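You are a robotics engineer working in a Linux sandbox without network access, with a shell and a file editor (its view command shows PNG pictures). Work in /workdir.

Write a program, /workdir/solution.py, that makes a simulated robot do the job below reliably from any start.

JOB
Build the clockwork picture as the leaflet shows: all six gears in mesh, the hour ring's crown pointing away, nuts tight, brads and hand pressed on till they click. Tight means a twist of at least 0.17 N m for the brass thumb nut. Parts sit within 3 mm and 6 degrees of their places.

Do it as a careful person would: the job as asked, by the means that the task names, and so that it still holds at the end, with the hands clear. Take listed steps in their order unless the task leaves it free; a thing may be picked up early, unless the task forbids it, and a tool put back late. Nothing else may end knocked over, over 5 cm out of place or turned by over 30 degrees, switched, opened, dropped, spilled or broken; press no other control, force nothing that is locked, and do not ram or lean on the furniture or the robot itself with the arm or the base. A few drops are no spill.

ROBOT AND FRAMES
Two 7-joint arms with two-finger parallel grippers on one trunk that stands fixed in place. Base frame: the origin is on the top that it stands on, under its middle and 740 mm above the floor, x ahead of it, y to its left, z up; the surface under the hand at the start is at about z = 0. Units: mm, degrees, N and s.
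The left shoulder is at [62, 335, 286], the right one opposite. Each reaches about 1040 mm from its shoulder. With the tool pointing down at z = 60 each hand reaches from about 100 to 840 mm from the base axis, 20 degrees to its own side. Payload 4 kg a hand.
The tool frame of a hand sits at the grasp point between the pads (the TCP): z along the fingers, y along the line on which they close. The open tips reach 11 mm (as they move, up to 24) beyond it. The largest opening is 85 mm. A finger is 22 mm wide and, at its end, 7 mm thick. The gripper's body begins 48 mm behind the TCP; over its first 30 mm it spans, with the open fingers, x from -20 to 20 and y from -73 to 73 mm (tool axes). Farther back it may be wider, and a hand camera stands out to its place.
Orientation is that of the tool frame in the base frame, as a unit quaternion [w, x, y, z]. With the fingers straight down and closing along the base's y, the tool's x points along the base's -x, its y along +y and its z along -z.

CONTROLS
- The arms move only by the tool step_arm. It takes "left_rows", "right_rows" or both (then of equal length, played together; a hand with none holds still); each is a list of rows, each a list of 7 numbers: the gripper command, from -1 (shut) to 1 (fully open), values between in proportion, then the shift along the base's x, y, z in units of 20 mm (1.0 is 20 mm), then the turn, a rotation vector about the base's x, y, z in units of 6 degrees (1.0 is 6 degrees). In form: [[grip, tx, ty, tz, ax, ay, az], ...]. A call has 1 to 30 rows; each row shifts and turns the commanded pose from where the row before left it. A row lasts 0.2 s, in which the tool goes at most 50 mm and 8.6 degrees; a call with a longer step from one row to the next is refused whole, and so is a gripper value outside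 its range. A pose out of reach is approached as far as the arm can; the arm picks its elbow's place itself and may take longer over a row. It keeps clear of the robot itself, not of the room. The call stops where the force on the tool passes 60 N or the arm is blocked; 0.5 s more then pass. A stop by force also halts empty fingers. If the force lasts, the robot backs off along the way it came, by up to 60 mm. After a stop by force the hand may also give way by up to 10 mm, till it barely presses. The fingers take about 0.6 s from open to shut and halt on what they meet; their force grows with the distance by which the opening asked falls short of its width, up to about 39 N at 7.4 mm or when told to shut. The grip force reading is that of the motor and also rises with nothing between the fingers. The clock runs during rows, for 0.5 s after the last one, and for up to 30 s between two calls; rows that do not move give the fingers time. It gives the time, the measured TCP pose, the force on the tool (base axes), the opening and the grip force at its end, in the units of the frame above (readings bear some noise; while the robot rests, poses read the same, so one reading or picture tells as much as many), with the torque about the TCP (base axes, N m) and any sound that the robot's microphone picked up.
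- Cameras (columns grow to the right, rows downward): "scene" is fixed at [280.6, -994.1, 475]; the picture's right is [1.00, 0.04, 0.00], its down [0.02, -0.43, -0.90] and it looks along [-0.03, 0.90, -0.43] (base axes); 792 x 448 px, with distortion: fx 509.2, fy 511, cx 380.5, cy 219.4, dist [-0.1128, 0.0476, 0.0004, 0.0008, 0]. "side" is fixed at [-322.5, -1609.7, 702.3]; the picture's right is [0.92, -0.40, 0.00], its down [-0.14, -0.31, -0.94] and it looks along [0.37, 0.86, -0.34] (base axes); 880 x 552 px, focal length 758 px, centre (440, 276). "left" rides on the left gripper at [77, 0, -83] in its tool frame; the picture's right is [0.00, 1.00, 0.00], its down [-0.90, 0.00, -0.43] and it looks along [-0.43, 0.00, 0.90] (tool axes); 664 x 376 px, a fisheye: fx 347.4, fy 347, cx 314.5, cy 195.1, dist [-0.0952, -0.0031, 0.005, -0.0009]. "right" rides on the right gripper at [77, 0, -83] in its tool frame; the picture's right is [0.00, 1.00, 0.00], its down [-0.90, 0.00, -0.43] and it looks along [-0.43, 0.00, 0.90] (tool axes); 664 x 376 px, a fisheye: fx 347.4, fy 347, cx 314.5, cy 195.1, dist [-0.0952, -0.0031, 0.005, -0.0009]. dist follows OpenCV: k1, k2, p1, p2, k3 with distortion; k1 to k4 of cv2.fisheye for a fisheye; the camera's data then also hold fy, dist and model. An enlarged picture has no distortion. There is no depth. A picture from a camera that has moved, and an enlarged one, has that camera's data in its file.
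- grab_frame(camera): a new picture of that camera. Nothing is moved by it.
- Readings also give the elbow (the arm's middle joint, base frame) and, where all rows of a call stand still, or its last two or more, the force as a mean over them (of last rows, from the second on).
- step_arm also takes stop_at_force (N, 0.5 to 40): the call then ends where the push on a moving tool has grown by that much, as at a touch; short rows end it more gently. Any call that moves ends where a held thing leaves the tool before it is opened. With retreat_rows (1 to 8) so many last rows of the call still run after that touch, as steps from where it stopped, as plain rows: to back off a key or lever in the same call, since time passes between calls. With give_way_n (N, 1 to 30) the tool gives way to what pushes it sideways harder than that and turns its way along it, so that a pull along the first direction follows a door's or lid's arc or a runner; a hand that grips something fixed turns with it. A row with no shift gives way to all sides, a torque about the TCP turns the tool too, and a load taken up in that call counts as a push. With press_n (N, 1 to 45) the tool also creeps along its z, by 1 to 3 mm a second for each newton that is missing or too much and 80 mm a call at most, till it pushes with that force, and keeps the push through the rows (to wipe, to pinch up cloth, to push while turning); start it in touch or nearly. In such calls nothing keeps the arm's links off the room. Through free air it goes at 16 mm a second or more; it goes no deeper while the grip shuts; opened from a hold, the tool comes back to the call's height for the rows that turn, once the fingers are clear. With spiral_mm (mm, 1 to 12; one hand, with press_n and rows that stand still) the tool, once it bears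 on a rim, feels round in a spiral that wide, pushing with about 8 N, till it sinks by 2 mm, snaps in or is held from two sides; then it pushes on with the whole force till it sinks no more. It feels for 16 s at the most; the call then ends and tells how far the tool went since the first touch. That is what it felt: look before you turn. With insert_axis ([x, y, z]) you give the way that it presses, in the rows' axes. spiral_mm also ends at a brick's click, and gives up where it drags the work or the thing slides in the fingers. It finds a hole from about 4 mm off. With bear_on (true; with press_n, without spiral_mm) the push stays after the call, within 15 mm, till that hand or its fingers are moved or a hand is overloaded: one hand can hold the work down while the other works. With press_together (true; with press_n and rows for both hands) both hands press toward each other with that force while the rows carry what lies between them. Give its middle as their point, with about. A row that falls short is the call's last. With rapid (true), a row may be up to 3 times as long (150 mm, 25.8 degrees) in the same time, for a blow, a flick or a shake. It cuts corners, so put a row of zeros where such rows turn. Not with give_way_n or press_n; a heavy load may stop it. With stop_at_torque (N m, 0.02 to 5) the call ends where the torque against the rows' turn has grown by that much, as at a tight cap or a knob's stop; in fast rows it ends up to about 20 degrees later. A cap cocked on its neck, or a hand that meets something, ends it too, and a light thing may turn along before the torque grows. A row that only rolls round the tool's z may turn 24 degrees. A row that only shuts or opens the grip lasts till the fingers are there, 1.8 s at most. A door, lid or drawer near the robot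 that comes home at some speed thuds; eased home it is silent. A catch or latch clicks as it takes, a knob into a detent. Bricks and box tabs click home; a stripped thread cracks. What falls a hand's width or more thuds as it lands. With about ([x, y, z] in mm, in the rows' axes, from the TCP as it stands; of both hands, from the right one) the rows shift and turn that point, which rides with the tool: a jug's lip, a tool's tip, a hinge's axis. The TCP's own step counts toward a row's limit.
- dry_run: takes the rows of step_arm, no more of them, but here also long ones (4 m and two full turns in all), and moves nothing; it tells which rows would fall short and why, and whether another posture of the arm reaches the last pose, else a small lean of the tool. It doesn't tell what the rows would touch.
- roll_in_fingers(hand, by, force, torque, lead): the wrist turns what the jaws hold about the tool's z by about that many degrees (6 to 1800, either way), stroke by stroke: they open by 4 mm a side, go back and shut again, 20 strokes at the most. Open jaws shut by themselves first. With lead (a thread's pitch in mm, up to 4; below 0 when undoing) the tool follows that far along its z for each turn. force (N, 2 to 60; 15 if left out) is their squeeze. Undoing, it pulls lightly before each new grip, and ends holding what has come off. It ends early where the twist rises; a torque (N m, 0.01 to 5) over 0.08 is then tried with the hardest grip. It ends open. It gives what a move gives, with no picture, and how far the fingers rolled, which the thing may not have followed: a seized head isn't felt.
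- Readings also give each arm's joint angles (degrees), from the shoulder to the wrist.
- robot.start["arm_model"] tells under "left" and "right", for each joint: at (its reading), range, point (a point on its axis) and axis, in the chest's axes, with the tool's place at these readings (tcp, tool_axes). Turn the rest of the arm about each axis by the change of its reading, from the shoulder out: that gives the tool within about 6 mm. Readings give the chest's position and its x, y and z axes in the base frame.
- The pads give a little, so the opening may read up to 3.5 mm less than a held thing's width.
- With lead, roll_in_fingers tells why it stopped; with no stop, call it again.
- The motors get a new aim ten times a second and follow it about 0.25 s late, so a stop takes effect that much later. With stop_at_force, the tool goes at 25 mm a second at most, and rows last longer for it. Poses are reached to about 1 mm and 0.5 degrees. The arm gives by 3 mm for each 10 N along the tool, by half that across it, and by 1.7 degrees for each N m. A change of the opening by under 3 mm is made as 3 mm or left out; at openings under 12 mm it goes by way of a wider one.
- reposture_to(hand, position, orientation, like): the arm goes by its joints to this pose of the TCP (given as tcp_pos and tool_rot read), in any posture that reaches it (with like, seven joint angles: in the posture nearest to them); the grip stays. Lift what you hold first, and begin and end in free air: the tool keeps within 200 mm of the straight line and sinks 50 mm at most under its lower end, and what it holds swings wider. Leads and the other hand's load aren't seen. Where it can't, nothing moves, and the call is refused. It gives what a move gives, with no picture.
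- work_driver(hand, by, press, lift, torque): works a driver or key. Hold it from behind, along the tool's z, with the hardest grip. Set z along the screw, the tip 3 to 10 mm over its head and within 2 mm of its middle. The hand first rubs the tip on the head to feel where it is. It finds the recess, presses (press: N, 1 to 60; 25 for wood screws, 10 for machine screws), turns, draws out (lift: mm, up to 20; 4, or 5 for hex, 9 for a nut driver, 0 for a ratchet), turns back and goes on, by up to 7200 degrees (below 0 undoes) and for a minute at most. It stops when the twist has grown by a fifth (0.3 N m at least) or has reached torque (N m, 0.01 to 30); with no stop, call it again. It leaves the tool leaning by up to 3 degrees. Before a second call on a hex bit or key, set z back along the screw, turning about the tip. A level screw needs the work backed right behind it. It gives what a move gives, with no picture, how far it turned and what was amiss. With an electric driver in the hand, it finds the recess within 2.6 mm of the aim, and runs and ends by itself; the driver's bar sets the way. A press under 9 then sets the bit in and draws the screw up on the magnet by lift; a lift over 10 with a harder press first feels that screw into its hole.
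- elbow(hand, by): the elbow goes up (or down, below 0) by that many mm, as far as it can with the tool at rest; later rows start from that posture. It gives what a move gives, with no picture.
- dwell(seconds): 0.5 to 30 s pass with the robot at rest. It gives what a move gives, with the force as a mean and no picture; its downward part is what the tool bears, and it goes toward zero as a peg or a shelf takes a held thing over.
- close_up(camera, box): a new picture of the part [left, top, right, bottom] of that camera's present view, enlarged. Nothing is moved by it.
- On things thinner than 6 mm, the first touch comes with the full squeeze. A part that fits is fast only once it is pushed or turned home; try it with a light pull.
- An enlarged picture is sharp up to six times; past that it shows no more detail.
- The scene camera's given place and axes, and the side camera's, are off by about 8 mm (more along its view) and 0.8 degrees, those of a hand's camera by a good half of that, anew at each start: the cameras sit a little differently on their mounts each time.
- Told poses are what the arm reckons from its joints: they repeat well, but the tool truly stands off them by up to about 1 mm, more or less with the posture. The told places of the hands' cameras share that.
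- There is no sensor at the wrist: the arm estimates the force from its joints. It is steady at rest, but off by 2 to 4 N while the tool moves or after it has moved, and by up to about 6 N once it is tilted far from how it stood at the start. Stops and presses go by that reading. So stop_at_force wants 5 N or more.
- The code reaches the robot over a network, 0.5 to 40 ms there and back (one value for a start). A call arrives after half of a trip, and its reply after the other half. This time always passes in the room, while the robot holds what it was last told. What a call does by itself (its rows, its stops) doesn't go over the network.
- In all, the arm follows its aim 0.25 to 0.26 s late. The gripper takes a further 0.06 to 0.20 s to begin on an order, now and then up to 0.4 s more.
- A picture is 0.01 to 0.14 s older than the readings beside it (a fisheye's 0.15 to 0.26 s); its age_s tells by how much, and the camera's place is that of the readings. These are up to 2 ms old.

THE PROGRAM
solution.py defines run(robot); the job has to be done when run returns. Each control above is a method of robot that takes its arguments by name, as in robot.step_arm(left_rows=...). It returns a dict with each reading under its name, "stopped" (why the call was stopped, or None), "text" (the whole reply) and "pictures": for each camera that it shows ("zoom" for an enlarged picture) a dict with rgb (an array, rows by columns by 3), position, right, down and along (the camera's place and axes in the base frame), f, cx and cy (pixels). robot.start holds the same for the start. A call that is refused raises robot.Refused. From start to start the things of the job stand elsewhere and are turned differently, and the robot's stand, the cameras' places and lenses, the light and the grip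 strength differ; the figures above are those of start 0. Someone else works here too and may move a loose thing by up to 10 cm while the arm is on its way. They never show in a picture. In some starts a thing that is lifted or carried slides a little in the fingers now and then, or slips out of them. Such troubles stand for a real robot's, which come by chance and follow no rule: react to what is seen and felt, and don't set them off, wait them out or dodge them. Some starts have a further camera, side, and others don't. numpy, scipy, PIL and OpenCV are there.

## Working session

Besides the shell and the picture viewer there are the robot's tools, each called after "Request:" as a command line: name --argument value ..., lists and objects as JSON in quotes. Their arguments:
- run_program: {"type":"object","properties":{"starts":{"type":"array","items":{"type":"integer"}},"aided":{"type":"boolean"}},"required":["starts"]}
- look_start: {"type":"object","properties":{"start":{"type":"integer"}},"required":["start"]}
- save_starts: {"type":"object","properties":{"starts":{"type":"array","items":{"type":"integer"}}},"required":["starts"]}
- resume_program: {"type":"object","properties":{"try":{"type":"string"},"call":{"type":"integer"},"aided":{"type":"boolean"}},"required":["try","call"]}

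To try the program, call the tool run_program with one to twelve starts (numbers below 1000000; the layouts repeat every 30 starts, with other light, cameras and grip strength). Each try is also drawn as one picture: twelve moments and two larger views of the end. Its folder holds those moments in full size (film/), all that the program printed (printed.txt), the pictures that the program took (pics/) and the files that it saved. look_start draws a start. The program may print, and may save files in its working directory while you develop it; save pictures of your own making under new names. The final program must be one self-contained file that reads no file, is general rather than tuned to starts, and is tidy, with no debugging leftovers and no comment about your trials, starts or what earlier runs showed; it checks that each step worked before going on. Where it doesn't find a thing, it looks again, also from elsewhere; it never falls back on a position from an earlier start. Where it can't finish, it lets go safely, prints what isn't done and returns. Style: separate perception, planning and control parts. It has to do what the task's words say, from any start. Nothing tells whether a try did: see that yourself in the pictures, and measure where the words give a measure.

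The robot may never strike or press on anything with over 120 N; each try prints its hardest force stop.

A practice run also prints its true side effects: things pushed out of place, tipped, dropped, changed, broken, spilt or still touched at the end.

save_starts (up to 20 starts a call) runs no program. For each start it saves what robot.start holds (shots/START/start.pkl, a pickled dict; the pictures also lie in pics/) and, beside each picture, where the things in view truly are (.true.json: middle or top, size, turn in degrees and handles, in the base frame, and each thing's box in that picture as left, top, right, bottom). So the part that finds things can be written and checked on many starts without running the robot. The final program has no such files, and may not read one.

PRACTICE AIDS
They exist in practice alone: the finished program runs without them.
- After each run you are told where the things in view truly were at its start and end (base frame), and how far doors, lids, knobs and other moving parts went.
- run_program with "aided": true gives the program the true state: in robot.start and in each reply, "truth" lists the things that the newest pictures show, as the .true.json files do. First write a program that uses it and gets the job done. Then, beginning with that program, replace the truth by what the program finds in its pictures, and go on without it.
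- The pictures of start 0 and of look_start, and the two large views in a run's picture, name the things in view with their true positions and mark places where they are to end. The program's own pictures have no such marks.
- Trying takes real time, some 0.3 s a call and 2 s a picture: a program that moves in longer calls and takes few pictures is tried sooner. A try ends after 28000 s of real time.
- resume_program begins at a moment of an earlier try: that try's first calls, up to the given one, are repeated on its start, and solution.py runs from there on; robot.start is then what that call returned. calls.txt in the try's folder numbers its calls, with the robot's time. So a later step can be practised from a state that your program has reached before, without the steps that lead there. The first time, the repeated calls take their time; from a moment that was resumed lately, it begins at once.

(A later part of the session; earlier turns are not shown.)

```bash
cd /workdir && cat src/c_view.py src/d_scene.py
```

```text
# ======================================================================== perception


class View:
    """A picture from a hand's camera, and where that camera was."""

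    def __init__(self, picture, mount):
        axes = np.array([picture["right"], picture["down"], picture["along"]], float).T
        self.told = pose_of(picture["position"], Rotation.from_matrix(axes).as_matrix())
        self.pose = self.told @ mount
        self.focal = np.array([picture["f"], picture.get("fy", picture["f"])], float)
        self.centre = np.array([picture["cx"], picture["cy"]], float) - 0.5
        self.fisheye = picture["dist"] if picture.get("model") == "fisheye" else None
        self.rgb = np.asarray(picture["rgb"])
        lit = cv2.blur(self.rgb.max(axis=2), (3, 3)) > 6
        self.usable = cv2.erode(lit.astype(np.uint8), np.ones((5, 5), np.uint8), borderValue=0)
        level = max(np.median(self.rgb[lit]), 30.0) if lit.any() else 30.0
        self.tone = np.sqrt(self.rgb.astype(np.float32) / np.float32(level)) * 100

    def at(self, pose):
        """The same lens in another place."""
        other = copy.copy(self)
        other.pose = pose
        return other

    @property
    def eye(self):
        return self.pose[:3, 3]

    def project(self, points):
        local = (np.asarray(points, float) - self.eye) @ self.pose[:3, :3]
        if self.fisheye is None:
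            return local[..., :2] / np.maximum(local[..., 2:], 1e-3) * self.focal + self.centre
        off = np.linalg.norm(local[..., :2], axis=-1, keepdims=True) + 1e-9
        angle = np.arctan2(off, local[..., 2:])
        bent = angle * (1 + sum(k * np.minimum(angle, 1.3) ** (2 * i + 2) for i, k in enumerate(self.fisheye)))
        return local[..., :2] / off * bent * self.focal + self.centre

    def scale(self, point):
        """Pixels to the mm at this point."""
        return self.focal[0] / np.linalg.norm(np.asarray(point) - self.eye)

    def sample(self, image, pixels):
        grid = np.clip(pixels, -9, 9999).astype(np.float32)
        grid = grid if grid.ndim == 3 else grid[None]
        values = cv2.remap(image, grid[..., 0], grid[..., 1], cv2.INTER_LINEAR)
        return values if pixels.ndim == 3 else values[0]

    def sees(self, pixels):
        return self.sample(self.usable, pixels) > 0

    def plane(self, pose, half, step):
        """Pixels of a grid in the pose's xy plane, x along its columns and y along its rows."""
        xs, ys = (np.arange(-round(h / step), round(h / step) + 1) * step for h in np.broadcast_to(half, 2))
        grid = np.stack([*np.meshgrid(xs, ys), np.zeros((len(ys), len(xs)))], axis=-1)
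        return self.project(apply(pose, grid))

    def hide(self, corners):
        """Leaves out the part of the picture that the convex body with these corners covers."""
        shares = np.linspace(0, 1, 5)[:, None, None, None]
        points = (corners[None, :, None] * shares + corners[None, None] * (1 - shares)).reshape(-1, 3)
        points = points[(points - self.eye) @ self.pose[:3, 2] > 5]
        if len(points) > 2:
            pixels = np.clip(self.project(points), -9999, 9999).round().astype(np.int32)
            cv2.fillConvexPoly(self.usable, cv2.convexHull(pixels), 0)


def tip_reach(opening):
    """How far the fingertips stand beyond the TCP."""
    return float(np.interp(opening, [0, 16, 30, 50, 70, 85], [24.0, 24.4, 23.7, 21.1, 16.2, 11.0]))


def finger_bodies(opening):
    """Convex bodies in the tool frame that cover the fingers and the palm."""
    tip, gap = tip_reach(opening), opening / 2 - 0.4
    bodies = [box_points((-22, 22), (-42, 42), (-50, -90)), box_points((-12, 12), (-12, 12), (-30, -60))]
    for side in (-1, 1):
        pad = box_points((-11.6, 11.6), (side * gap, side * (gap + 8.6)), (tip + 0.5, tip - 39))
        back = box_points((-8, 8), (side * gap, side * (gap + 16)), (tip - 5, tip - 39))
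        links = np.vstack([box_points((-16, 16), (side * (gap + 3), side * (gap + 33)), (tip - 38,)),
                           box_points((-21, 21), (side * 4, side * 74), (-62,))])
        bodies += [pad, back, links]
    return bodies


def visible_edges(shape, pose, view):
    """The shape's edge samples that the shape itself does not hide from the camera."""
    points, normals, kinds = shape.edges[:, :3], shape.edges[:, 3:6], shape.edges[:, 6]
    rays = apply(inverse(pose), view.eye) - points
    shown = (kinds == RIM) | ((rays * normals).sum(axis=1) > 0.08 * np.linalg.norm(rays, axis=1))
    slopes = rays[:, :2] / np.maximum(rays[:, 2:], 1e-3)
    for radius, bottom, top in shape.bosses:
        nearest = -(points[:, :2] * slopes).sum(axis=1) / ((slopes ** 2).sum(axis=1) + 1e-9)
        rise = np.clip(nearest, np.maximum(bottom - points[:, 2], 0), top - points[:, 2])
        inside = np.linalg.norm(points[:, :2] + slopes * rise[:, None], axis=1) < radius + 0.3
        shown &= ~(inside & (points[:, 2] < top - 0.1) & (kinds == RIM))
    return shape.edges[shown]


def edge_field(view, pose, half, step):
    """The picture's edges on a plane, as vectors of twice their angle and of length up to 1, and what is in view."""
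    pixels = view.plane(pose, half, step)
    blur = max(0.5 * step * view.scale(pose[:3, 3]), 0.6)
    flat = cv2.GaussianBlur(view.sample(cv2.GaussianBlur(view.tone, (0, 0), blur), pixels), (0, 0), 0.7)
    gx, gy = cv2.Sobel(flat, cv2.CV_32F, 1, 0) / 8, cv2.Sobel(flat, cv2.CV_32F, 0, 1) / 8
    xx, yy, xy = (gx * gx).sum(axis=2), (gy * gy).sum(axis=2), (gx * gy).sum(axis=2)
    seen = cv2.erode(view.sees(pixels).astype(np.uint8), np.ones((3, 3), np.uint8))
    return np.array([(xx - yy) / (xx + yy + 9), 2 * xy / (xx + yy + 9), np.ones_like(xx)], np.float32) * seen


def match(view, shape, guess, reach, spin=180.0):
    """Slides and spins the shape in its own plane to where its edges suit the picture best."""
    step = float(np.clip(shape.radius / 45, 0.35, 0.7))
    face = guess @ pose_of(UP * shape.face)
    eye = apply(inverse(face), view.eye)
    size = int((shape.radius + 18 + reach) / step) + 6
    picture = edge_field(view, face, size * step, step)

    def slide(angle, middle, span):
        spun = upright(np.zeros(3), angle)
        edges = visible_edges(shape, guess @ spun, view)
        points = apply(spun, edges[:, :3] - UP * shape.face) + [*middle * step, 0]
        flat = eye[:2] + (points[:, :2] - eye[:2]) * (eye[2] / (eye[2] - points[:, 2:]))
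        cells = np.clip(np.round(flat / step).astype(int) + size - span, 0, 2 * (size - span))
        doubled = 2 * (np.arctan2(edges[:, 4], edges[:, 3]) + np.radians(angle))
        windows = sliding_window_view(picture, (2 * span + 1,) * 2, axis=(1, 2))[:, cells[:, 1], cells[:, 0]]
        scores = sum(np.tensordot(wave(doubled).astype(np.float32), part, 1)
                     for wave, part in zip((np.cos, np.sin), windows))
        _, score, _, cell = cv2.minMaxLoc(scores / np.maximum(windows[2].sum(axis=0), 0.4 * len(edges)))
        return score, angle, middle + np.array(cell) - span

    spin, pace = min(spin, shape.period / 2), np.degrees(1.5 * step / shape.radius)
    angles = np.linspace(-spin, spin, 1 + 2 * int(spin / pace + 0.5)) if spin > pace else [0.0]
    found = (slide(angle, np.zeros(2), int(reach / step)) for angle in angles[::1 + len(angles) // 7])
    middle = max(found, key=lambda one: one[0])[2]
    _, angle, middle = max((slide(angle, middle, 4) for angle in angles), key=lambda one: one[0])
    return guess @ upright([*middle * step, 0], angle)


def find_edges(view, shape, pose, reach):
    """For each visible edge sample the likeliest edge across it: points, pixels, normals and sample count."""
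    edges = visible_edges(shape, pose, view)
    points = apply(pose, edges[:, :3])
    pixels = view.project(points)
    along = view.project(points + 0.05 * np.cross(UP, edges[:, 3:6]) @ pose[:3, :3].T) - pixels
    normals = along[:, ::-1] * [1, -1] / (np.linalg.norm(along, axis=1, keepdims=True) + 1e-12)
    scale = view.scale(pose[:3, 3])
    blur, width = max(0.7, 0.07 * scale), max(reach * scale, 1.5)
    offsets = np.linspace(-width, width, 25)
    lines = pixels[:, None] + offsets[None, :, None] * normals[:, None]
    smooth = cv2.GaussianBlur(view.tone, (0, 0), blur)
    lead = normals[:, None] * blur
    strength = np.linalg.norm(view.sample(smooth, lines + lead) - view.sample(smooth, lines - lead), axis=2)
    before, here, after = strength[:, :-2], strength[:, 1:-1], strength[:, 2:]
    merit = here * (here >= before) * (here > after) * (1 - 0.7 * (offsets[1:-1] / width) ** 2)
    peak = (np.arange(len(edges)), merit.argmax(axis=1))
    fine = 0.5 * (before[peak] - after[peak]) / np.minimum(before[peak] - 2 * here[peak] + after[peak], -1e-6)
    found = pixels + normals * (offsets[1:-1][peak[1]] + fine * (offsets[1] - offsets[0]))[:, None]
    seen = view.sees(lines[:, ::12]).all(axis=1)
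    good = seen & (merit[peak] > 2.5)
    return edges[good, :3], found[good], normals[good], int(seen.sum())


@dataclass
class Fit:
    pose: np.ndarray
    quality: float  # the share of the samples in view that lie on an edge
    extent: float   # the share of all samples that do

    @property
    def good(self):
        return self.quality > 0.6 and self.extent > 0.25


def refine(view, shape, start, prior, slack, pivot=None):
    """Fits all six freedoms to the edges; slack tells how far each may lie from the prior, in the pivot's frame."""
    def posed(change):
        return nudged(pivot, change) @ inverse(pivot) @ prior

    def misses(change):
        return ((view.project(apply(posed(change), points)) - pixels) * normals).sum(axis=1) / scale

    pivot = prior if pivot is None else pivot
    change = np.ravel(difference(np.eye(4), inverse(pivot) @ start @ inverse(prior) @ pivot))
    scale = view.scale(start[:3, 3])
    noise, stiffness = max(0.12, 0.35 / scale), 1 / np.square(slack)
    for reach in (1.0, 0.6, 0.35, 0.3):
        points, pixels, normals, count = find_edges(view, shape, posed(change), reach)
        if len(points) < 8:
            return Fit(start, 0.0, 0.0)
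        for _ in range(4):
            miss = misses(change)
            slopes = np.stack([(misses(change + 0.01 * unit) - miss) / 0.01 for unit in np.eye(6)], axis=1)
            weights = 1 / (1 + (miss / max(noise, reach / 3)) ** 2) / (3 * noise) ** 2
            change = change - np.linalg.solve(slopes.T @ (slopes * weights[:, None]) + np.diag(stiffness),
                                              slopes.T @ (weights * miss) + stiffness * change)
    support = (np.abs(misses(change)) < 1.7 * noise).sum()
    return Fit(posed(change), support / max(count, 1), support / len(shape.edges))


def measure_resting(view, shape, guess, reach):
    """Fits a part that lies as level and as high as the guess."""
    found = match(view, shape, guess, reach)
    return refine(view, shape, found, found, (2, 2, 0.2, 0.2, 0.2, 5))


def measure_held(view, shape, guess, pinch, slack):
    """Fits a part in the fingers, allowing more than the slack if it has slid."""
    found = match(view, shape, guess, 8, 15)
    fit = refine(view, shape, found, guess, slack, pinch)
    if not fit.good or np.linalg.norm(difference(guess, fit.pose)[0]) > 1.6:
        starts = [found, fit.pose]
        fits = [refine(view, shape, start, guess, (6, 1, 6, 1, 8, 8), pinch) for start in starts]
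        fit = max(fits, key=lambda one: one.extent)
    return fit


def measure_on_pin(view, shape, seat, travel):
    """Fits a part that sits in this seat or hangs up to travel above it."""
    best = Fit(seat, 0.0, 0.0)
    for height in np.arange(0, travel + 3, 5.0):
        guess = moved(seat, UP * height)
        fit = refine(view, shape, match(view, shape, guess, 5), guess, (0.6, 0.6, 4, 2, 2, 30))
        best = max(best, fit, key=lambda one: one.extent)
        if best.quality > 0.7 and best.good and abs(best.pose[2, 3] - guess[2, 3]) < 2.5:
            break
    return best


def has_colour(view, shape, pose):
    """Whether the part differs from the table round it as its kind should."""
    own, around = (np.median(view.sample(view.rgb, view.project(apply(pose, circle(*ring)[:, :3]))), axis=0) + 4
                   for ring in (shape.swatch, (shape.radius + 9, 0)))
    red, green, blue = np.log(own / around)
    return np.linalg.norm((np.array([red - green, blue - green, green]) - COLOURS[shape.colour]) / COLOUR_SPREAD) < 2


def identify(view, middle, radius):
    """The kind and pose of the part in this spot of the table, or None."""
    best = (0.0, None)
    for shape in KIT:
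        if 0.55 * shape.radius - 2 < radius < 1.4 * shape.radius + 14:
            for height in (BATTEN_TOP, 0.0) if shape is RING else (0.0,):
                reach = 8 + 0.45 * shape.radius + 0.6 * max(radius - shape.radius, 0)
                fit = measure_resting(view, shape, upright([*middle[:2], height]), reach)
                score = fit.quality * fit.extent * len(shape.edges)
                if fit.good and fit.extent > 0.42 and score > best[0] and has_colour(view, shape, fit.pose):
                    best = (score, (shape, fit.pose))
    return best[1]

def tealness(view, blur):
    red, green, _ = cv2.split(cv2.GaussianBlur(view.rgb.astype(np.float32), (0, 0), blur))
    return (green - red) / (green + red + 10)


def teal_share(view, full):
    """From 0 for what is as teal as the table to 1 for what is more so by full."""
    teal = tealness(view, 1.0)
    return np.clip((teal - np.median(teal[view.usable > 0]) - 0.03) / full, 0, 1).astype(np.float32)


def rough_board(views):
    """The board's pose to within a centimetre, from its teal face; None if it is not in view."""
    step, margin, best = 4.0, 4, (0.55, None)
    inside = np.ones((2 * int(BOARD_HALF[1] / step) + 1, 2 * int(BOARD_HALF[0] / step) + 1), np.float32)
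    pattern = np.pad(inside, margin, constant_values=-1) / inside.size
    shares = [teal_share(view, 0.2) for view in views]
    for yaw in range(-45, 46, 2):
        frame = upright([350, 0, BOARD_TOP], yaw)
        total, count = 0, 1e-3
        for view, share in zip(views, shares):
            pixels = view.plane(frame, (360, 520), step)
            total, count = total + view.sample(share, pixels) * view.sees(pixels), count + view.sees(pixels)
        scores = cv2.matchTemplate((total / count).astype(np.float32), pattern, cv2.TM_CCORR)
        _, score, _, cell = cv2.minMaxLoc(scores)
        if score > best[0]:
            best = (score, frame @ upright([*(np.array(cell) - (np.array(scores.shape[::-1]) - 1) / 2) * step, 0]))
    return best[1]


def find_dots(view, board, margin):
    """Small copper dots on the board's face, as points in the board's frame."""
    step = 0.35
    pixels = view.plane(board, BOARD_HALF + margin, step)
    flat = cv2.GaussianBlur(-view.sample(tealness(view, 0.6), pixels), (0, 0), 0.5 / step)
    ring = cv2.circle(np.zeros((21, 21), np.uint8), (10, 10), 9, 1)
    lift = (flat - cv2.dilate(flat, ring)) * cv2.erode(view.sees(pixels).astype(np.uint8), ring)
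    peaks = (lift > 0.05) & (flat == cv2.dilate(flat, np.ones((9, 9), np.uint8)))
    dots = []
    for row, column in np.argwhere(peaks[8:-8, 8:-8]) + 8:
        patch = flat[row - 8:row + 9, column - 8:column + 9]
        moments = cv2.moments(np.clip(patch - flat[row, column] + 0.7 * lift[row, column], 0, 0.35 * lift[row, column]))
        cell = np.array([column, row]) - 8 + np.array([moments["m10"], moments["m01"]]) / moments["m00"]
        dots.append([*(cell - (np.array(flat.shape[::-1]) - 1) / 2) * step, 0])
    return np.array(dots).reshape(-1, 3)


def find_rivets(view, board, rough=False):
    """The rivets that show, as their points in the board's frame and their pixels."""
    reach = 30 if rough else 6
    dots = find_dots(view, board, reach)
    best = (0, [], [])
    for size, yaw in itertools.product(np.arange(0.93, 1.07, 0.01), range(-5, 6)) if rough else [(1, 0)]:
        offsets = (dots[None] - apply(upright(np.zeros(3), yaw), RIVETS * size)[:, None]).reshape(-1, 3)
        pairs = np.flatnonzero(np.linalg.norm(offsets, axis=1) < reach)
        votes = np.clip(1 - (np.linalg.norm(offsets[pairs, None] - offsets[pairs], axis=2) / 2.5) ** 2, 0, 1)
        if len(pairs) and votes.sum(axis=1).max() > best[0]:
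            best = (votes.sum(axis=1).max(), *np.divmod(pairs[votes[votes.sum(axis=1).argmax()] > 0], len(dots)))
    return RIVETS[best[1]], view.project(apply(board, dots[best[2]]))


def rivet_misses(view, board, points, pixels):
    """How far the seen rivets lie from those of this board pose, in tenths of a mm."""
    return 10 * (view.project(apply(board, points)) - pixels).ravel() / view.scale(board[:3, 3])


def fit_board(view, board):
    """The board's pose as this picture shows it, near the given one; None if too few rivets show."""
    points, pixels = find_rivets(view, board)
    if len(points) < 3:
        return None
    slack = np.array([1.5, 1.5, 0.4, 0.12, 0.12, 0.5])
    fit = least_squares(lambda change: np.r_[rivet_misses(view, nudged(board, change), points, pixels), change / slack],
                        np.zeros(6), loss="soft_l1", f_scale=2.0)
    return nudged(board, fit.x)


def calibrate(sightings, board):
    """The camera's true seat on the hand and the board's pose, from rivets seen from several sides."""
    def board_at(values):
        return nudged(board, [*values[6:8], 0, 0, 0, values[8]])

    def misses(values):
        seats = values[:6] + values[9:].reshape(-1, 6) * [0.3, 0.3, 0.3, 0.06, 0.06, 0.06]
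        seen = [rivet_misses(view.at(nudged(view.told, seat)), board_at(values), points, pixels)
                for (view, points, pixels), seat in zip(sightings, seats)]
        return np.concatenate(seen + [values[9:], values[:6] / [8, 8, 8, 0.6, 0.6, 0.6]])

    values = least_squares(misses, np.zeros(9 + 6 * len(sightings))).x
    fit = least_squares(misses, values, loss="soft_l1", f_scale=2.0)
    return nudged(np.eye(4), fit.x[:6]), board_at(fit.x), float(np.sqrt(np.mean(np.minimum(fit.fun ** 2, 100)))) / 10


def find_leaflet(views):
    """The leaflet's pose, from the teal patches printed on it; None if it is not in view."""
    step = 6.0
    pattern = np.full((int(LEAFLET_LENGTH / step), int(LEAFLET_WIDTH / step) + 1), -1, np.float32)
    for left, right, top, bottom in np.round(np.array(LEAFLET_PATCHES) / step).astype(int):
        pattern[top:bottom, left:right] = 1
    slope = np.array([np.sin(np.radians(LEAFLET_LEAN)), 0, np.cos(np.radians(LEAFLET_LEAN))])
    face = pose_of(slope * LEAFLET_LENGTH / 2, np.c_[[0, -1, 0], -slope, np.cross([0, 1, 0], slope)])
    shares = [teal_share(view, 0.06) for view in views]

    def slide(distance, yaw):
        frame, scores = upright(heading(yaw) * distance, yaw), 0
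        for view, share in zip(views, shares):
            pixels = view.plane(frame @ face, (900, LEAFLET_LENGTH / 2), step)[:len(pattern)]
            scores += cv2.matchTemplate(view.sample(share, pixels) * view.sees(pixels), pattern, cv2.TM_CCORR)[0]
        side = ((len(scores) - 1) / 2 - scores.argmax()) * step
        return float(scores.max()) / (pattern > 0).sum(), distance, yaw, frame @ upright([0, side, 0])

    best = max((slide(distance, yaw) for distance in range(380, 660, 16) for yaw in range(-40, 41, 5)),
               key=lambda found: found[0])
    best = max((slide(best[1] + further, best[2] + yaw) for further in range(-12, 13, 3) for yaw in range(-4, 5)),
               key=lambda found: found[0])
    trace("leaflet", best[0])
    return best[3] if best[0] > 0.4 else None


def easel_corners(leaflet, margin):
    back, top = (LEAFLET_LENGTH + margin) * heading(90 - LEAFLET_LEAN)[:2]
    sides = (-LEAFLET_WIDTH / 2 - margin, LEAFLET_WIDTH / 2 + margin)
    return apply(leaflet, np.vstack([box_points((-margin, EASEL_DEPTH + margin), sides, (0,)),
                                     box_points((back - margin, back + margin), sides, (top,))]))


def find_blobs(view):
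    """Spots on the table that differ from it, as middle and radius, the nearest first."""
    step, frame = 2.0, upright([340, 0, 5])
    pixels = view.plane(frame, (420, 900), step)
    flat = view.sample(view.rgb, pixels)
    sharpness = np.minimum(*(np.linalg.norm(np.gradient(pixels, axis=axis), axis=2) for axis in (0, 1))) / step
    seen = view.sees(pixels) & (sharpness > 0.33)
    core = (slice(150, -150), slice(70, -90))
    if seen[core].sum() < 500:
        return []
    table = np.median(flat[core][seen[core]], axis=0)
    flat[~seen] = table
    colour = cv2.GaussianBlur(np.log(flat.astype(np.float32) + 8), (0, 0), 0.8)
    contrast = colour - np.log(cv2.medianBlur(flat, 61).astype(np.float32) + 8)
    odd = ((np.abs(contrast).max(axis=2) > 0.25) | (np.ptp(contrast, axis=2) > 0.14)) & seen
    odd = cv2.morphologyEx(odd.astype(np.uint8), cv2.MORPH_CLOSE, np.ones((3, 3), np.uint8))
    bare = (np.ptp(colour - np.log(table + 8), axis=2) < 0.12) & (odd == 0)
    blobs = []
    for contour in cv2.findContours(odd, cv2.RETR_EXTERNAL, cv2.CHAIN_APPROX_NONE)[0]:
        cell, radius = cv2.minEnclosingCircle(contour)
        area = cv2.contourArea(cv2.convexHull(contour))
        if area * step ** 2 < 90 or radius * step > 95 or area < 0.55 * radius ** 2:
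            continue
        around = (cv2.circle(np.zeros_like(odd), np.round(cell).astype(int), int(radius) + 5, 1, 3) > 0) & seen
        if bare[around].sum() > 0.65 * around.sum():
            middle = apply(frame, [*(np.array(cell) - (np.array(odd.shape[::-1]) - 1) / 2) * step, 0])
            blobs.append((middle, radius * step))
    return sorted(blobs, key=lambda blob: apart(blob[0], view.eye))
```

```bash
cd /workdir && cat src/e_reach.py src/f_plan.py
```

```text
# ======================================================================== planning

WRIST = 310.0                # from the TCP back to the wrist's centre
STRETCH = (247.0, 712.0)     # how near to and how far from its shoulder the wrist gets
TWIST_LIMIT = 152.0          # how far the last joint may turn from its middle
DOWN = np.diag([-1.0, 1.0, -1.0])


def tool_axes(yaw, tilt=0.0):
    """Fingers down, the camera looking towards yaw, the wrist leaning by tilt to the camera's side."""
    return turn(UP * yaw) @ DOWN @ turn([0, -tilt, 0])


class Reach:
    """One arm with its elbow up. A stance is the wrist's bearing, distance and height, the twist and the tilt."""

    def __init__(self, start, side):
        points = start["arm_model"][side]["point"]
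        self.shoulder = np.array(start["chest position"]) + [points[0][0], points[0][1], points[1][2]]
        self.sign = 1.0 if side == "left" else -1.0

    def stance(self, pose):
        wrist = apply(pose, [0, 0, -WRIST]) - self.shoulder
        yaw = bearing(pose[:, 1]) - 90
        tilt = np.degrees(np.arctan2(pose[:3, 2] @ heading(yaw), -pose[2, 2]))
        return np.array([bearing(wrist), np.hypot(*wrist[:2]), wrist[2], wrap(yaw - bearing(wrist) - 180), tilt])

    def pose(self, stance):
        angle, distance, height, twist, tilt = stance
        axes = tool_axes(angle + 180 + twist, tilt)
        return pose_of(self.shoulder + heading(angle) * distance + UP * height + axes[:, 2] * WRIST, axes)

    def aloft(self, outwards, distance, height, twist=0.0):
        """An upright pose, its bearing and twist counted towards the arm's own side."""
        return self.pose([self.sign * outwards, distance, height + WRIST - self.shoulder[2], self.sign * twist, 0])

    def above(self, point, twist, height):
        """An upright pose at this height from which the camera looks at the point."""
        yaw = bearing(point - self.shoulder) + 180 + self.sign * twist
        position = point + heading(yaw) * (55 - 0.25 * height) + UP * (height - point[2])
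        stance = self.stance(pose_of(position, tool_axes(yaw)))
        stance[1] = np.clip(stance[1], 255, np.sqrt((STRETCH[1] - 10) ** 2 - stance[2] ** 2))
        stance[3] = np.clip(stance[3], 5 - TWIST_LIMIT, TWIST_LIMIT - 5)
        return self.pose(stance)

    def margin(self, pose):
        """How far the pose lies within reach; a degree counts as a mm."""
        angle, distance, height, twist, _ = self.stance(pose)
        stretch = np.hypot(distance, height)
        return min(stretch - STRETCH[0], STRETCH[1] - stretch, TWIST_LIMIT - abs(twist), 135 - abs(angle),
                   distance - 170)

    def joints(self, pose):
        """Roughly the joint angles of this pose."""
        angle, _, _, twist, _ = self.stance(pose)
        return [-self.sign * angle, 15.0, 0.0, 95.0, 0.0, 70.0, -self.sign * twist]

    def sweep(self, start, goal):
        """Poses that swing round the shoulder from start to goal."""
        first, last = self.stance(start), self.stance(goal)
        count = 1 + int(max(np.abs(last - first) * [0.5, 0.04, 0.04, 0.2, 0.3]))
        return [self.pose(first + (last - first) * k / count) for k in range(1, count)] + [goal]

@dataclass(eq=False)
class Part:
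    shape: Shape
    pose: np.ndarray
    place: Place = None
    refused: list = field(default_factory=list)  # tool poses that did not get hold of it

    @property
    def raised(self):
        return self.pose[2, 3] > BATTEN_TOP / 2

    def posts(self):
        posts = np.array(self.shape.posts, float)
        tops = apply(self.pose, posts[:, [0, 1, 3]])
        return np.c_[tops[:, :2], posts[:, 2], tops[:, 2] + posts[:, 2] * np.sin(np.radians(lean_of(self.pose)))]


@functools.lru_cache
def hand_balls(opening):
    """Balls (x, y, z, radius) in the tool frame that cover a hand, its camera and its wrist."""
    tip, gap = tip_reach(opening), opening / 2
    balls = [(0, 0, -85, 40), (0, 0, -130, 42), (87, 0, -92, 22), (55, 0, -110, 18), (-58, 0, -97, 22),
             (55, 20, -157, 32), (55, -20, -157, 32)] + [(0, 0, -z, 50) for z in range(180, 331, 50)]
    for side in (-1, 1):
        points = [box_points(np.linspace(-11, 11, 7), side * (gap + np.array([0, 3.5, 7])), (tip,)),
                  box_points((-8, 0, 8), side * (gap + np.array([11, 15])), (tip - 5,)),
                  box_points((-11, 11), side * (gap + np.array([0, 7])), (tip - 12, tip - 25))]
        balls += [(*point, 0) for point in np.vstack(points)]
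        balls += [(0, side * (gap + 16), tip - 52, 19), (0, side * 52, -65, 24)]
    return np.array(balls, float)


class Table:
    """What is known to stand on the table."""

    def __init__(self, shoulders):
        self.board = self.leaflet = None
        self.parts, self.strays = [], []
        self.frame = [(*shoulder[:2], 54.0, 350.0) for shoulder in shoulders]
        self.frame += [(0, 0, 48.0, 105.0), (42, 0, 36.0, 105.0), (0, 0, 30.0, 900.0)]

    def spot(self, point, height):
        """The pose on the board at this point of it and this height above the table."""
        return self.board @ upright([*point, height - BOARD_TOP])

    def loose(self, shape):
        return [part for part in self.parts if part.shape is shape and part.place is None]

    def complete(self, shape):
        return sum(part.shape is shape for part in self.parts) >= KIT[shape]

    def add(self, part):
        """A part of a kind that is complete has been moved: the nearest one known is taken to be it."""
        same = sorted(self.loose(part.shape), key=lambda other: apart(other.pose[:3, 3], part.pose[:3, 3]))
        if same and (self.complete(part.shape) or apart(same[0].pose[:3, 3], part.pose[:3, 3]) < 12):
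            self.parts.remove(same[0])
        if not self.complete(part.shape):
            self.parts.append(part)
        if part.shape is RING and part.raised and not self.strays:
            self.strays = [(x, y, 7.0, BATTEN_TOP) for x, y, _ in apply(part.pose, BATTENS)]

    def occupant(self, place):
        return next((part for part in self.parts if part.place is place), None)

    def move_board(self, board):
        for part in self.parts:
            if part.place is not None:
                part.pose = board @ inverse(self.board) @ part.pose
        self.board = board

    def posts(self, but=None):
        rows = self.frame + self.strays
        if self.board is not None:
            rows += [(*self.spot(pin, 0)[:2, 3], 3.0, 41.0) for pin in PINS]
            rows += [(*self.spot(stud, 0)[:2, 3], 3.5, 50.0) for stud in STUDS]
        return np.vstack([rows] + [part.posts() for part in self.parts if part is not but])

    def bodies(self):
        """The corners of convex bodies that cover all of it."""
        bodies = [drum_points((x, y), radius + 2, 0, min(top, 300)) for x, y, radius, top in self.posts()]
        xs, ys = np.outer(BOARD_HALF + 13, (-1, 1))
        return bodies + [apply(self.board, box_points(xs, ys, (-BOARD_TOP, 0))), easel_corners(self.leaflet, 6)]

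    def room(self, balls, posts):
        """The smallest sideways gap between these balls and anything that reaches up to them."""
        low = balls[:, 2] - balls[:, 3]
        gaps = np.linalg.norm(balls[:, None, :2] - posts[:, :2], axis=2) - posts[:, 2] - balls[:, 3:]
        room = np.min(gaps, where=low[:, None] < posts[:, 3] + 0.5, initial=999.0)
        if self.board is not None:
            gaps = (np.abs(apply(inverse(self.board), balls[:, :3])[:, :2]) - BOARD_HALF - 11).max(axis=1)
            room = np.min(gaps - balls[:, 3], where=low < BOARD_TOP + 0.5, initial=room)
        if self.leaflet is not None:
            x, y, z = apply(inverse(self.leaflet), balls[:, :3]).T
            cos, sin = heading(LEAFLET_LEAN)[:2]
            gaps = np.max([z * sin - x * cos, np.abs(y) - LEAFLET_WIDTH / 2, z - LEAFLET_LENGTH * cos,
                           x - EASEL_DEPTH], axis=0)
            room = min(room, (gaps - balls[:, 3]).min() - 6)
        return room

    def hand_room(self, pose, opening, posts):
        balls = hand_balls(round(opening))
        return self.room(np.c_[apply(pose, balls[:, :3]), balls[:, 3]], posts)


def route(reach, table, start, goal, opening, load=None):
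    """Poses that lead from start to goal within reach and clear of everything; None if there are none."""
    posts = table.posts(but=load) + [0, 0, 0, 12]
    rooms = [table.hand_room(pose, opening, posts) for pose in (start, goal)]
    wanted, margin = min(12.0, min(rooms) - 1), min(-6.0, reach.margin(start) - 1)

    def clear(a, b):
        return all(reach.margin(pose) > margin and table.hand_room(pose, opening, posts) >= wanted
                   for pose in reach.sweep(a, b))

    def exits(pose):
        found = []
        for height, distance, swing in itertools.product((0, 220, 340), (999, 420, 280), (0, -15, 15)):
            stance = reach.stance(moved(pose, UP * max(height - pose[2, 3], 0)))
            via = reach.pose([stance[0] + swing, min(stance[1], distance), *stance[2:]])
            if clear(pose, via):
                found.append((np.linalg.norm(via[:3, 3] - pose[:3, 3]), via))
        return found

    if rooms[1] < 0 or reach.margin(goal) < -6:
        return None
    if clear(start, goal):
        return reach.sweep(start, goal)
    for (_, out), (_, into) in sorted(itertools.product(exits(start), exits(goal)), key=lambda two: two[0][0] + two[1][0]):
        if clear(out, into):
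            return reach.sweep(start, out) + reach.sweep(out, into) + reach.sweep(into, goal)
    return None


HOVER = 75.0
ROUND_TURNS = range(0, 360, 15)
TILTS = (0, 12, -12, 20, -20, 28, -28, 35, -35, 42)


def take_opening(shape):
    return shape.grip_width + 15


def leave_opening(shape):
    return shape.grip_width + 8


def hub_grasps(shape, tilt):
    """Tool poses in a part's frame that hold it by its middle, with the pads' lower corner when tilted."""
    lead = 6.5 * np.sign(tilt)
    tips = UP * (shape.grip_height + (11 - abs(lead)) * np.sin(np.radians(abs(tilt))))
    reach = np.array([lead, 0, tip_reach(shape.grip_width)])
    yaws = [yaw for yaw in range(0, 360, 10) if shape is not HAND or abs(wrap(yaw, 180)) <= 20]
    return [pose_of(tips - tool_axes(yaw, tilt) @ reach, tool_axes(yaw, tilt)) for yaw in yaws]


def lug_grasps(ring, tilt):
    """Tool poses in the ring's frame that hold it by one of its lugs, as deep as the table allows."""
    found = []
    for side, yaw in itertools.product((1, -1), (0, 180)):
        axes = tool_axes(yaw, tilt)
        middle = np.array([side * (LUG + 4.5), 0, RING.height / 2])
        free = apply(ring.pose, middle)[2] - (1.5 if ring.raised else RING.grip_height)
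        depth = min(7.0, (free - 11 * abs(axes[2, 0])) / abs(axes[2, 2]))
        if depth + 4.5 * side * axes[0, 2] > 0.4:
            found.append(pose_of(middle + axes[:, 2] * (depth - tip_reach(RING.grip_width)), axes))
    return found


def grasps(part, tilt):
    return lug_grasps(part, tilt) if part.shape is RING else hub_grasps(part.shape, tilt)


def pinch_of(shape, grasp):
    """The point between the pads about which a held part may swing, in the tool's frame."""
    point = [np.sign(grasp[0, 3]) * LUG, 0, RING.height / 2] if shape is RING else UP * (shape.grip_height + 4)
    return apply(inverse(grasp), point)


def merit(reach, table, pose, opening, posts):
    """How comfortably the arm works at this pose, up to 28; below 0 if it cannot."""
    margin = min(reach.margin(pose), reach.margin(moved(pose, UP * HOVER)))
    room = table.hand_room(pose, opening, posts) if margin > 0 else -1
    return min(room, 14) + min(margin / 2, 14) if room > 2 else -1


def takings(reach, table, part, tilt):
    """The grasps that this arm can take the part with and their merits, the best first."""
    posts, found = table.posts(but=part), []
    for grasp in grasps(part, tilt):
        pose = part.pose @ grasp
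        if not any(max(map(np.linalg.norm, difference(pose, other))) < 22 for other in part.refused):
            found.append((merit(reach, table, pose, take_opening(part.shape), posts), grasp))
    return sorted((one for one in found if one[0] > 0), key=lambda one: -one[0])


def best_ending(reach, table, part, grasp, endings):
    """Of the poses in which the part may end, the one that suits this grasp best, and its merit."""
    posts = table.posts(but=part)
    rated = [(merit(reach, table, pose @ grasp, leave_opening(part.shape), posts), pose) for pose in endings]
    return max(rated, key=lambda one: (round(one[0]), -abs(reach.stance(one[1] @ grasp)[3])))


def endings(table, place):
    """The poses in which a part sits rightly in its place; a gear's teeth face the gaps of the one before."""
    shape, seat = place.shape, table.spot(place.point, place.seat)
    if shape in (RING, HAND):
        return [seat]
    if shape not in GEARS[1:]:
        return [seat @ upright(np.zeros(3), yaw) for yaw in ROUND_TURNS]
    before = table.occupant(STEPS[STEPS.index(place) - 1])
    towards = bearing(seat[:3, 3] - before.pose[:3, 3])
    tooth = towards + 180 + (0.5 - (yaw_of(before.pose) - towards) / before.shape.period) * shape.period
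    return [upright(seat[:3, 3], yaw) for yaw in np.arange(0, 359, shape.period) + tooth]


def sits_right(table, part):
    offset = inverse(table.spot(part.place.point, part.place.seat)) @ part.pose
    askew = abs(yaw_of(offset)) if part.shape.period == 360 else 0
    return np.hypot(*offset[:2, 3]) < 2.5 and offset[2, 3] < 2.6 and lean_of(offset) < 3 and askew < 4


def plan_fitting(reaches, table, part, place):
    """The merit, arm and grasp that bring the part to its place in one go; None if there is none."""
    best = None
    for reach, tilt in itertools.product(reaches, TILTS[:7] if part.shape is RING else (0,)):
        bonus = -0.3 * abs(tilt) - apart(part.pose[:3, 3], reach.shoulder) / 150
        for taking, grasp in takings(reach, table, part, tilt):
            if best and taking + bonus <= best[0]:
                break
            leaving = best_ending(reach, table, part, grasp, endings(table, place))[0]
            if leaving > 0 and (best is None or min(taking, leaving) + bonus > best[0]):
                best = (min(taking, leaving) + bonus, reach, grasp)
    return best


def plan_fetching(reaches, table, part):
    """The merit, arm and grasp, tilted if need be, that take the part from where it lies; None if there is none."""
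    options = [(taking - 0.4 * abs(tilt) - apart(part.pose[:3, 3], reach.shoulder) / 300, reach, grasp)
               for reach in reaches for tilt in TILTS
               for taking, grasp in takings(reach, table, part, tilt)[:1]]
    return max(options, key=lambda option: option[0], default=None)


def plan_resting(reaches, reach, table, part, grasp, place):
    """A free spot on the table for the held part, from which it can be fitted if there is such a spot."""
    posts = table.posts(but=part)
    spots = [table.spot(point[:2], 0) for point in box_points(range(-180, 121, 30), range(-360, 361, 30), (0,))]
    spots = [spot for spot in spots if table.room(np.array([[*spot[:3, 3], part.shape.radius + 22]]), posts) > 0]
    spots.sort(key=lambda spot: apart(spot[:3, 3], part.pose[:3, 3]) + apart(spot[:3, 3], table.board[:3, 3]))
    best, lying = (-1, None), part.pose
    for spot in spots:
        leaving, pose = best_ending(reach, table, part, grasp, [nudged(spot, [0, 0, 0, 0, 0, yaw]) for yaw in ROUND_TURNS])
        if leaving > 0:
            part.pose = pose
            fitting = plan_fitting(reaches, table, part, place) if place else (28,)
            part.pose = lying
            best = max(best, (min(leaving, fitting[0]) if fitting else 0, pose), key=lambda one: one[0])
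        if best[0] > 17:
            break
    return best[1]
```

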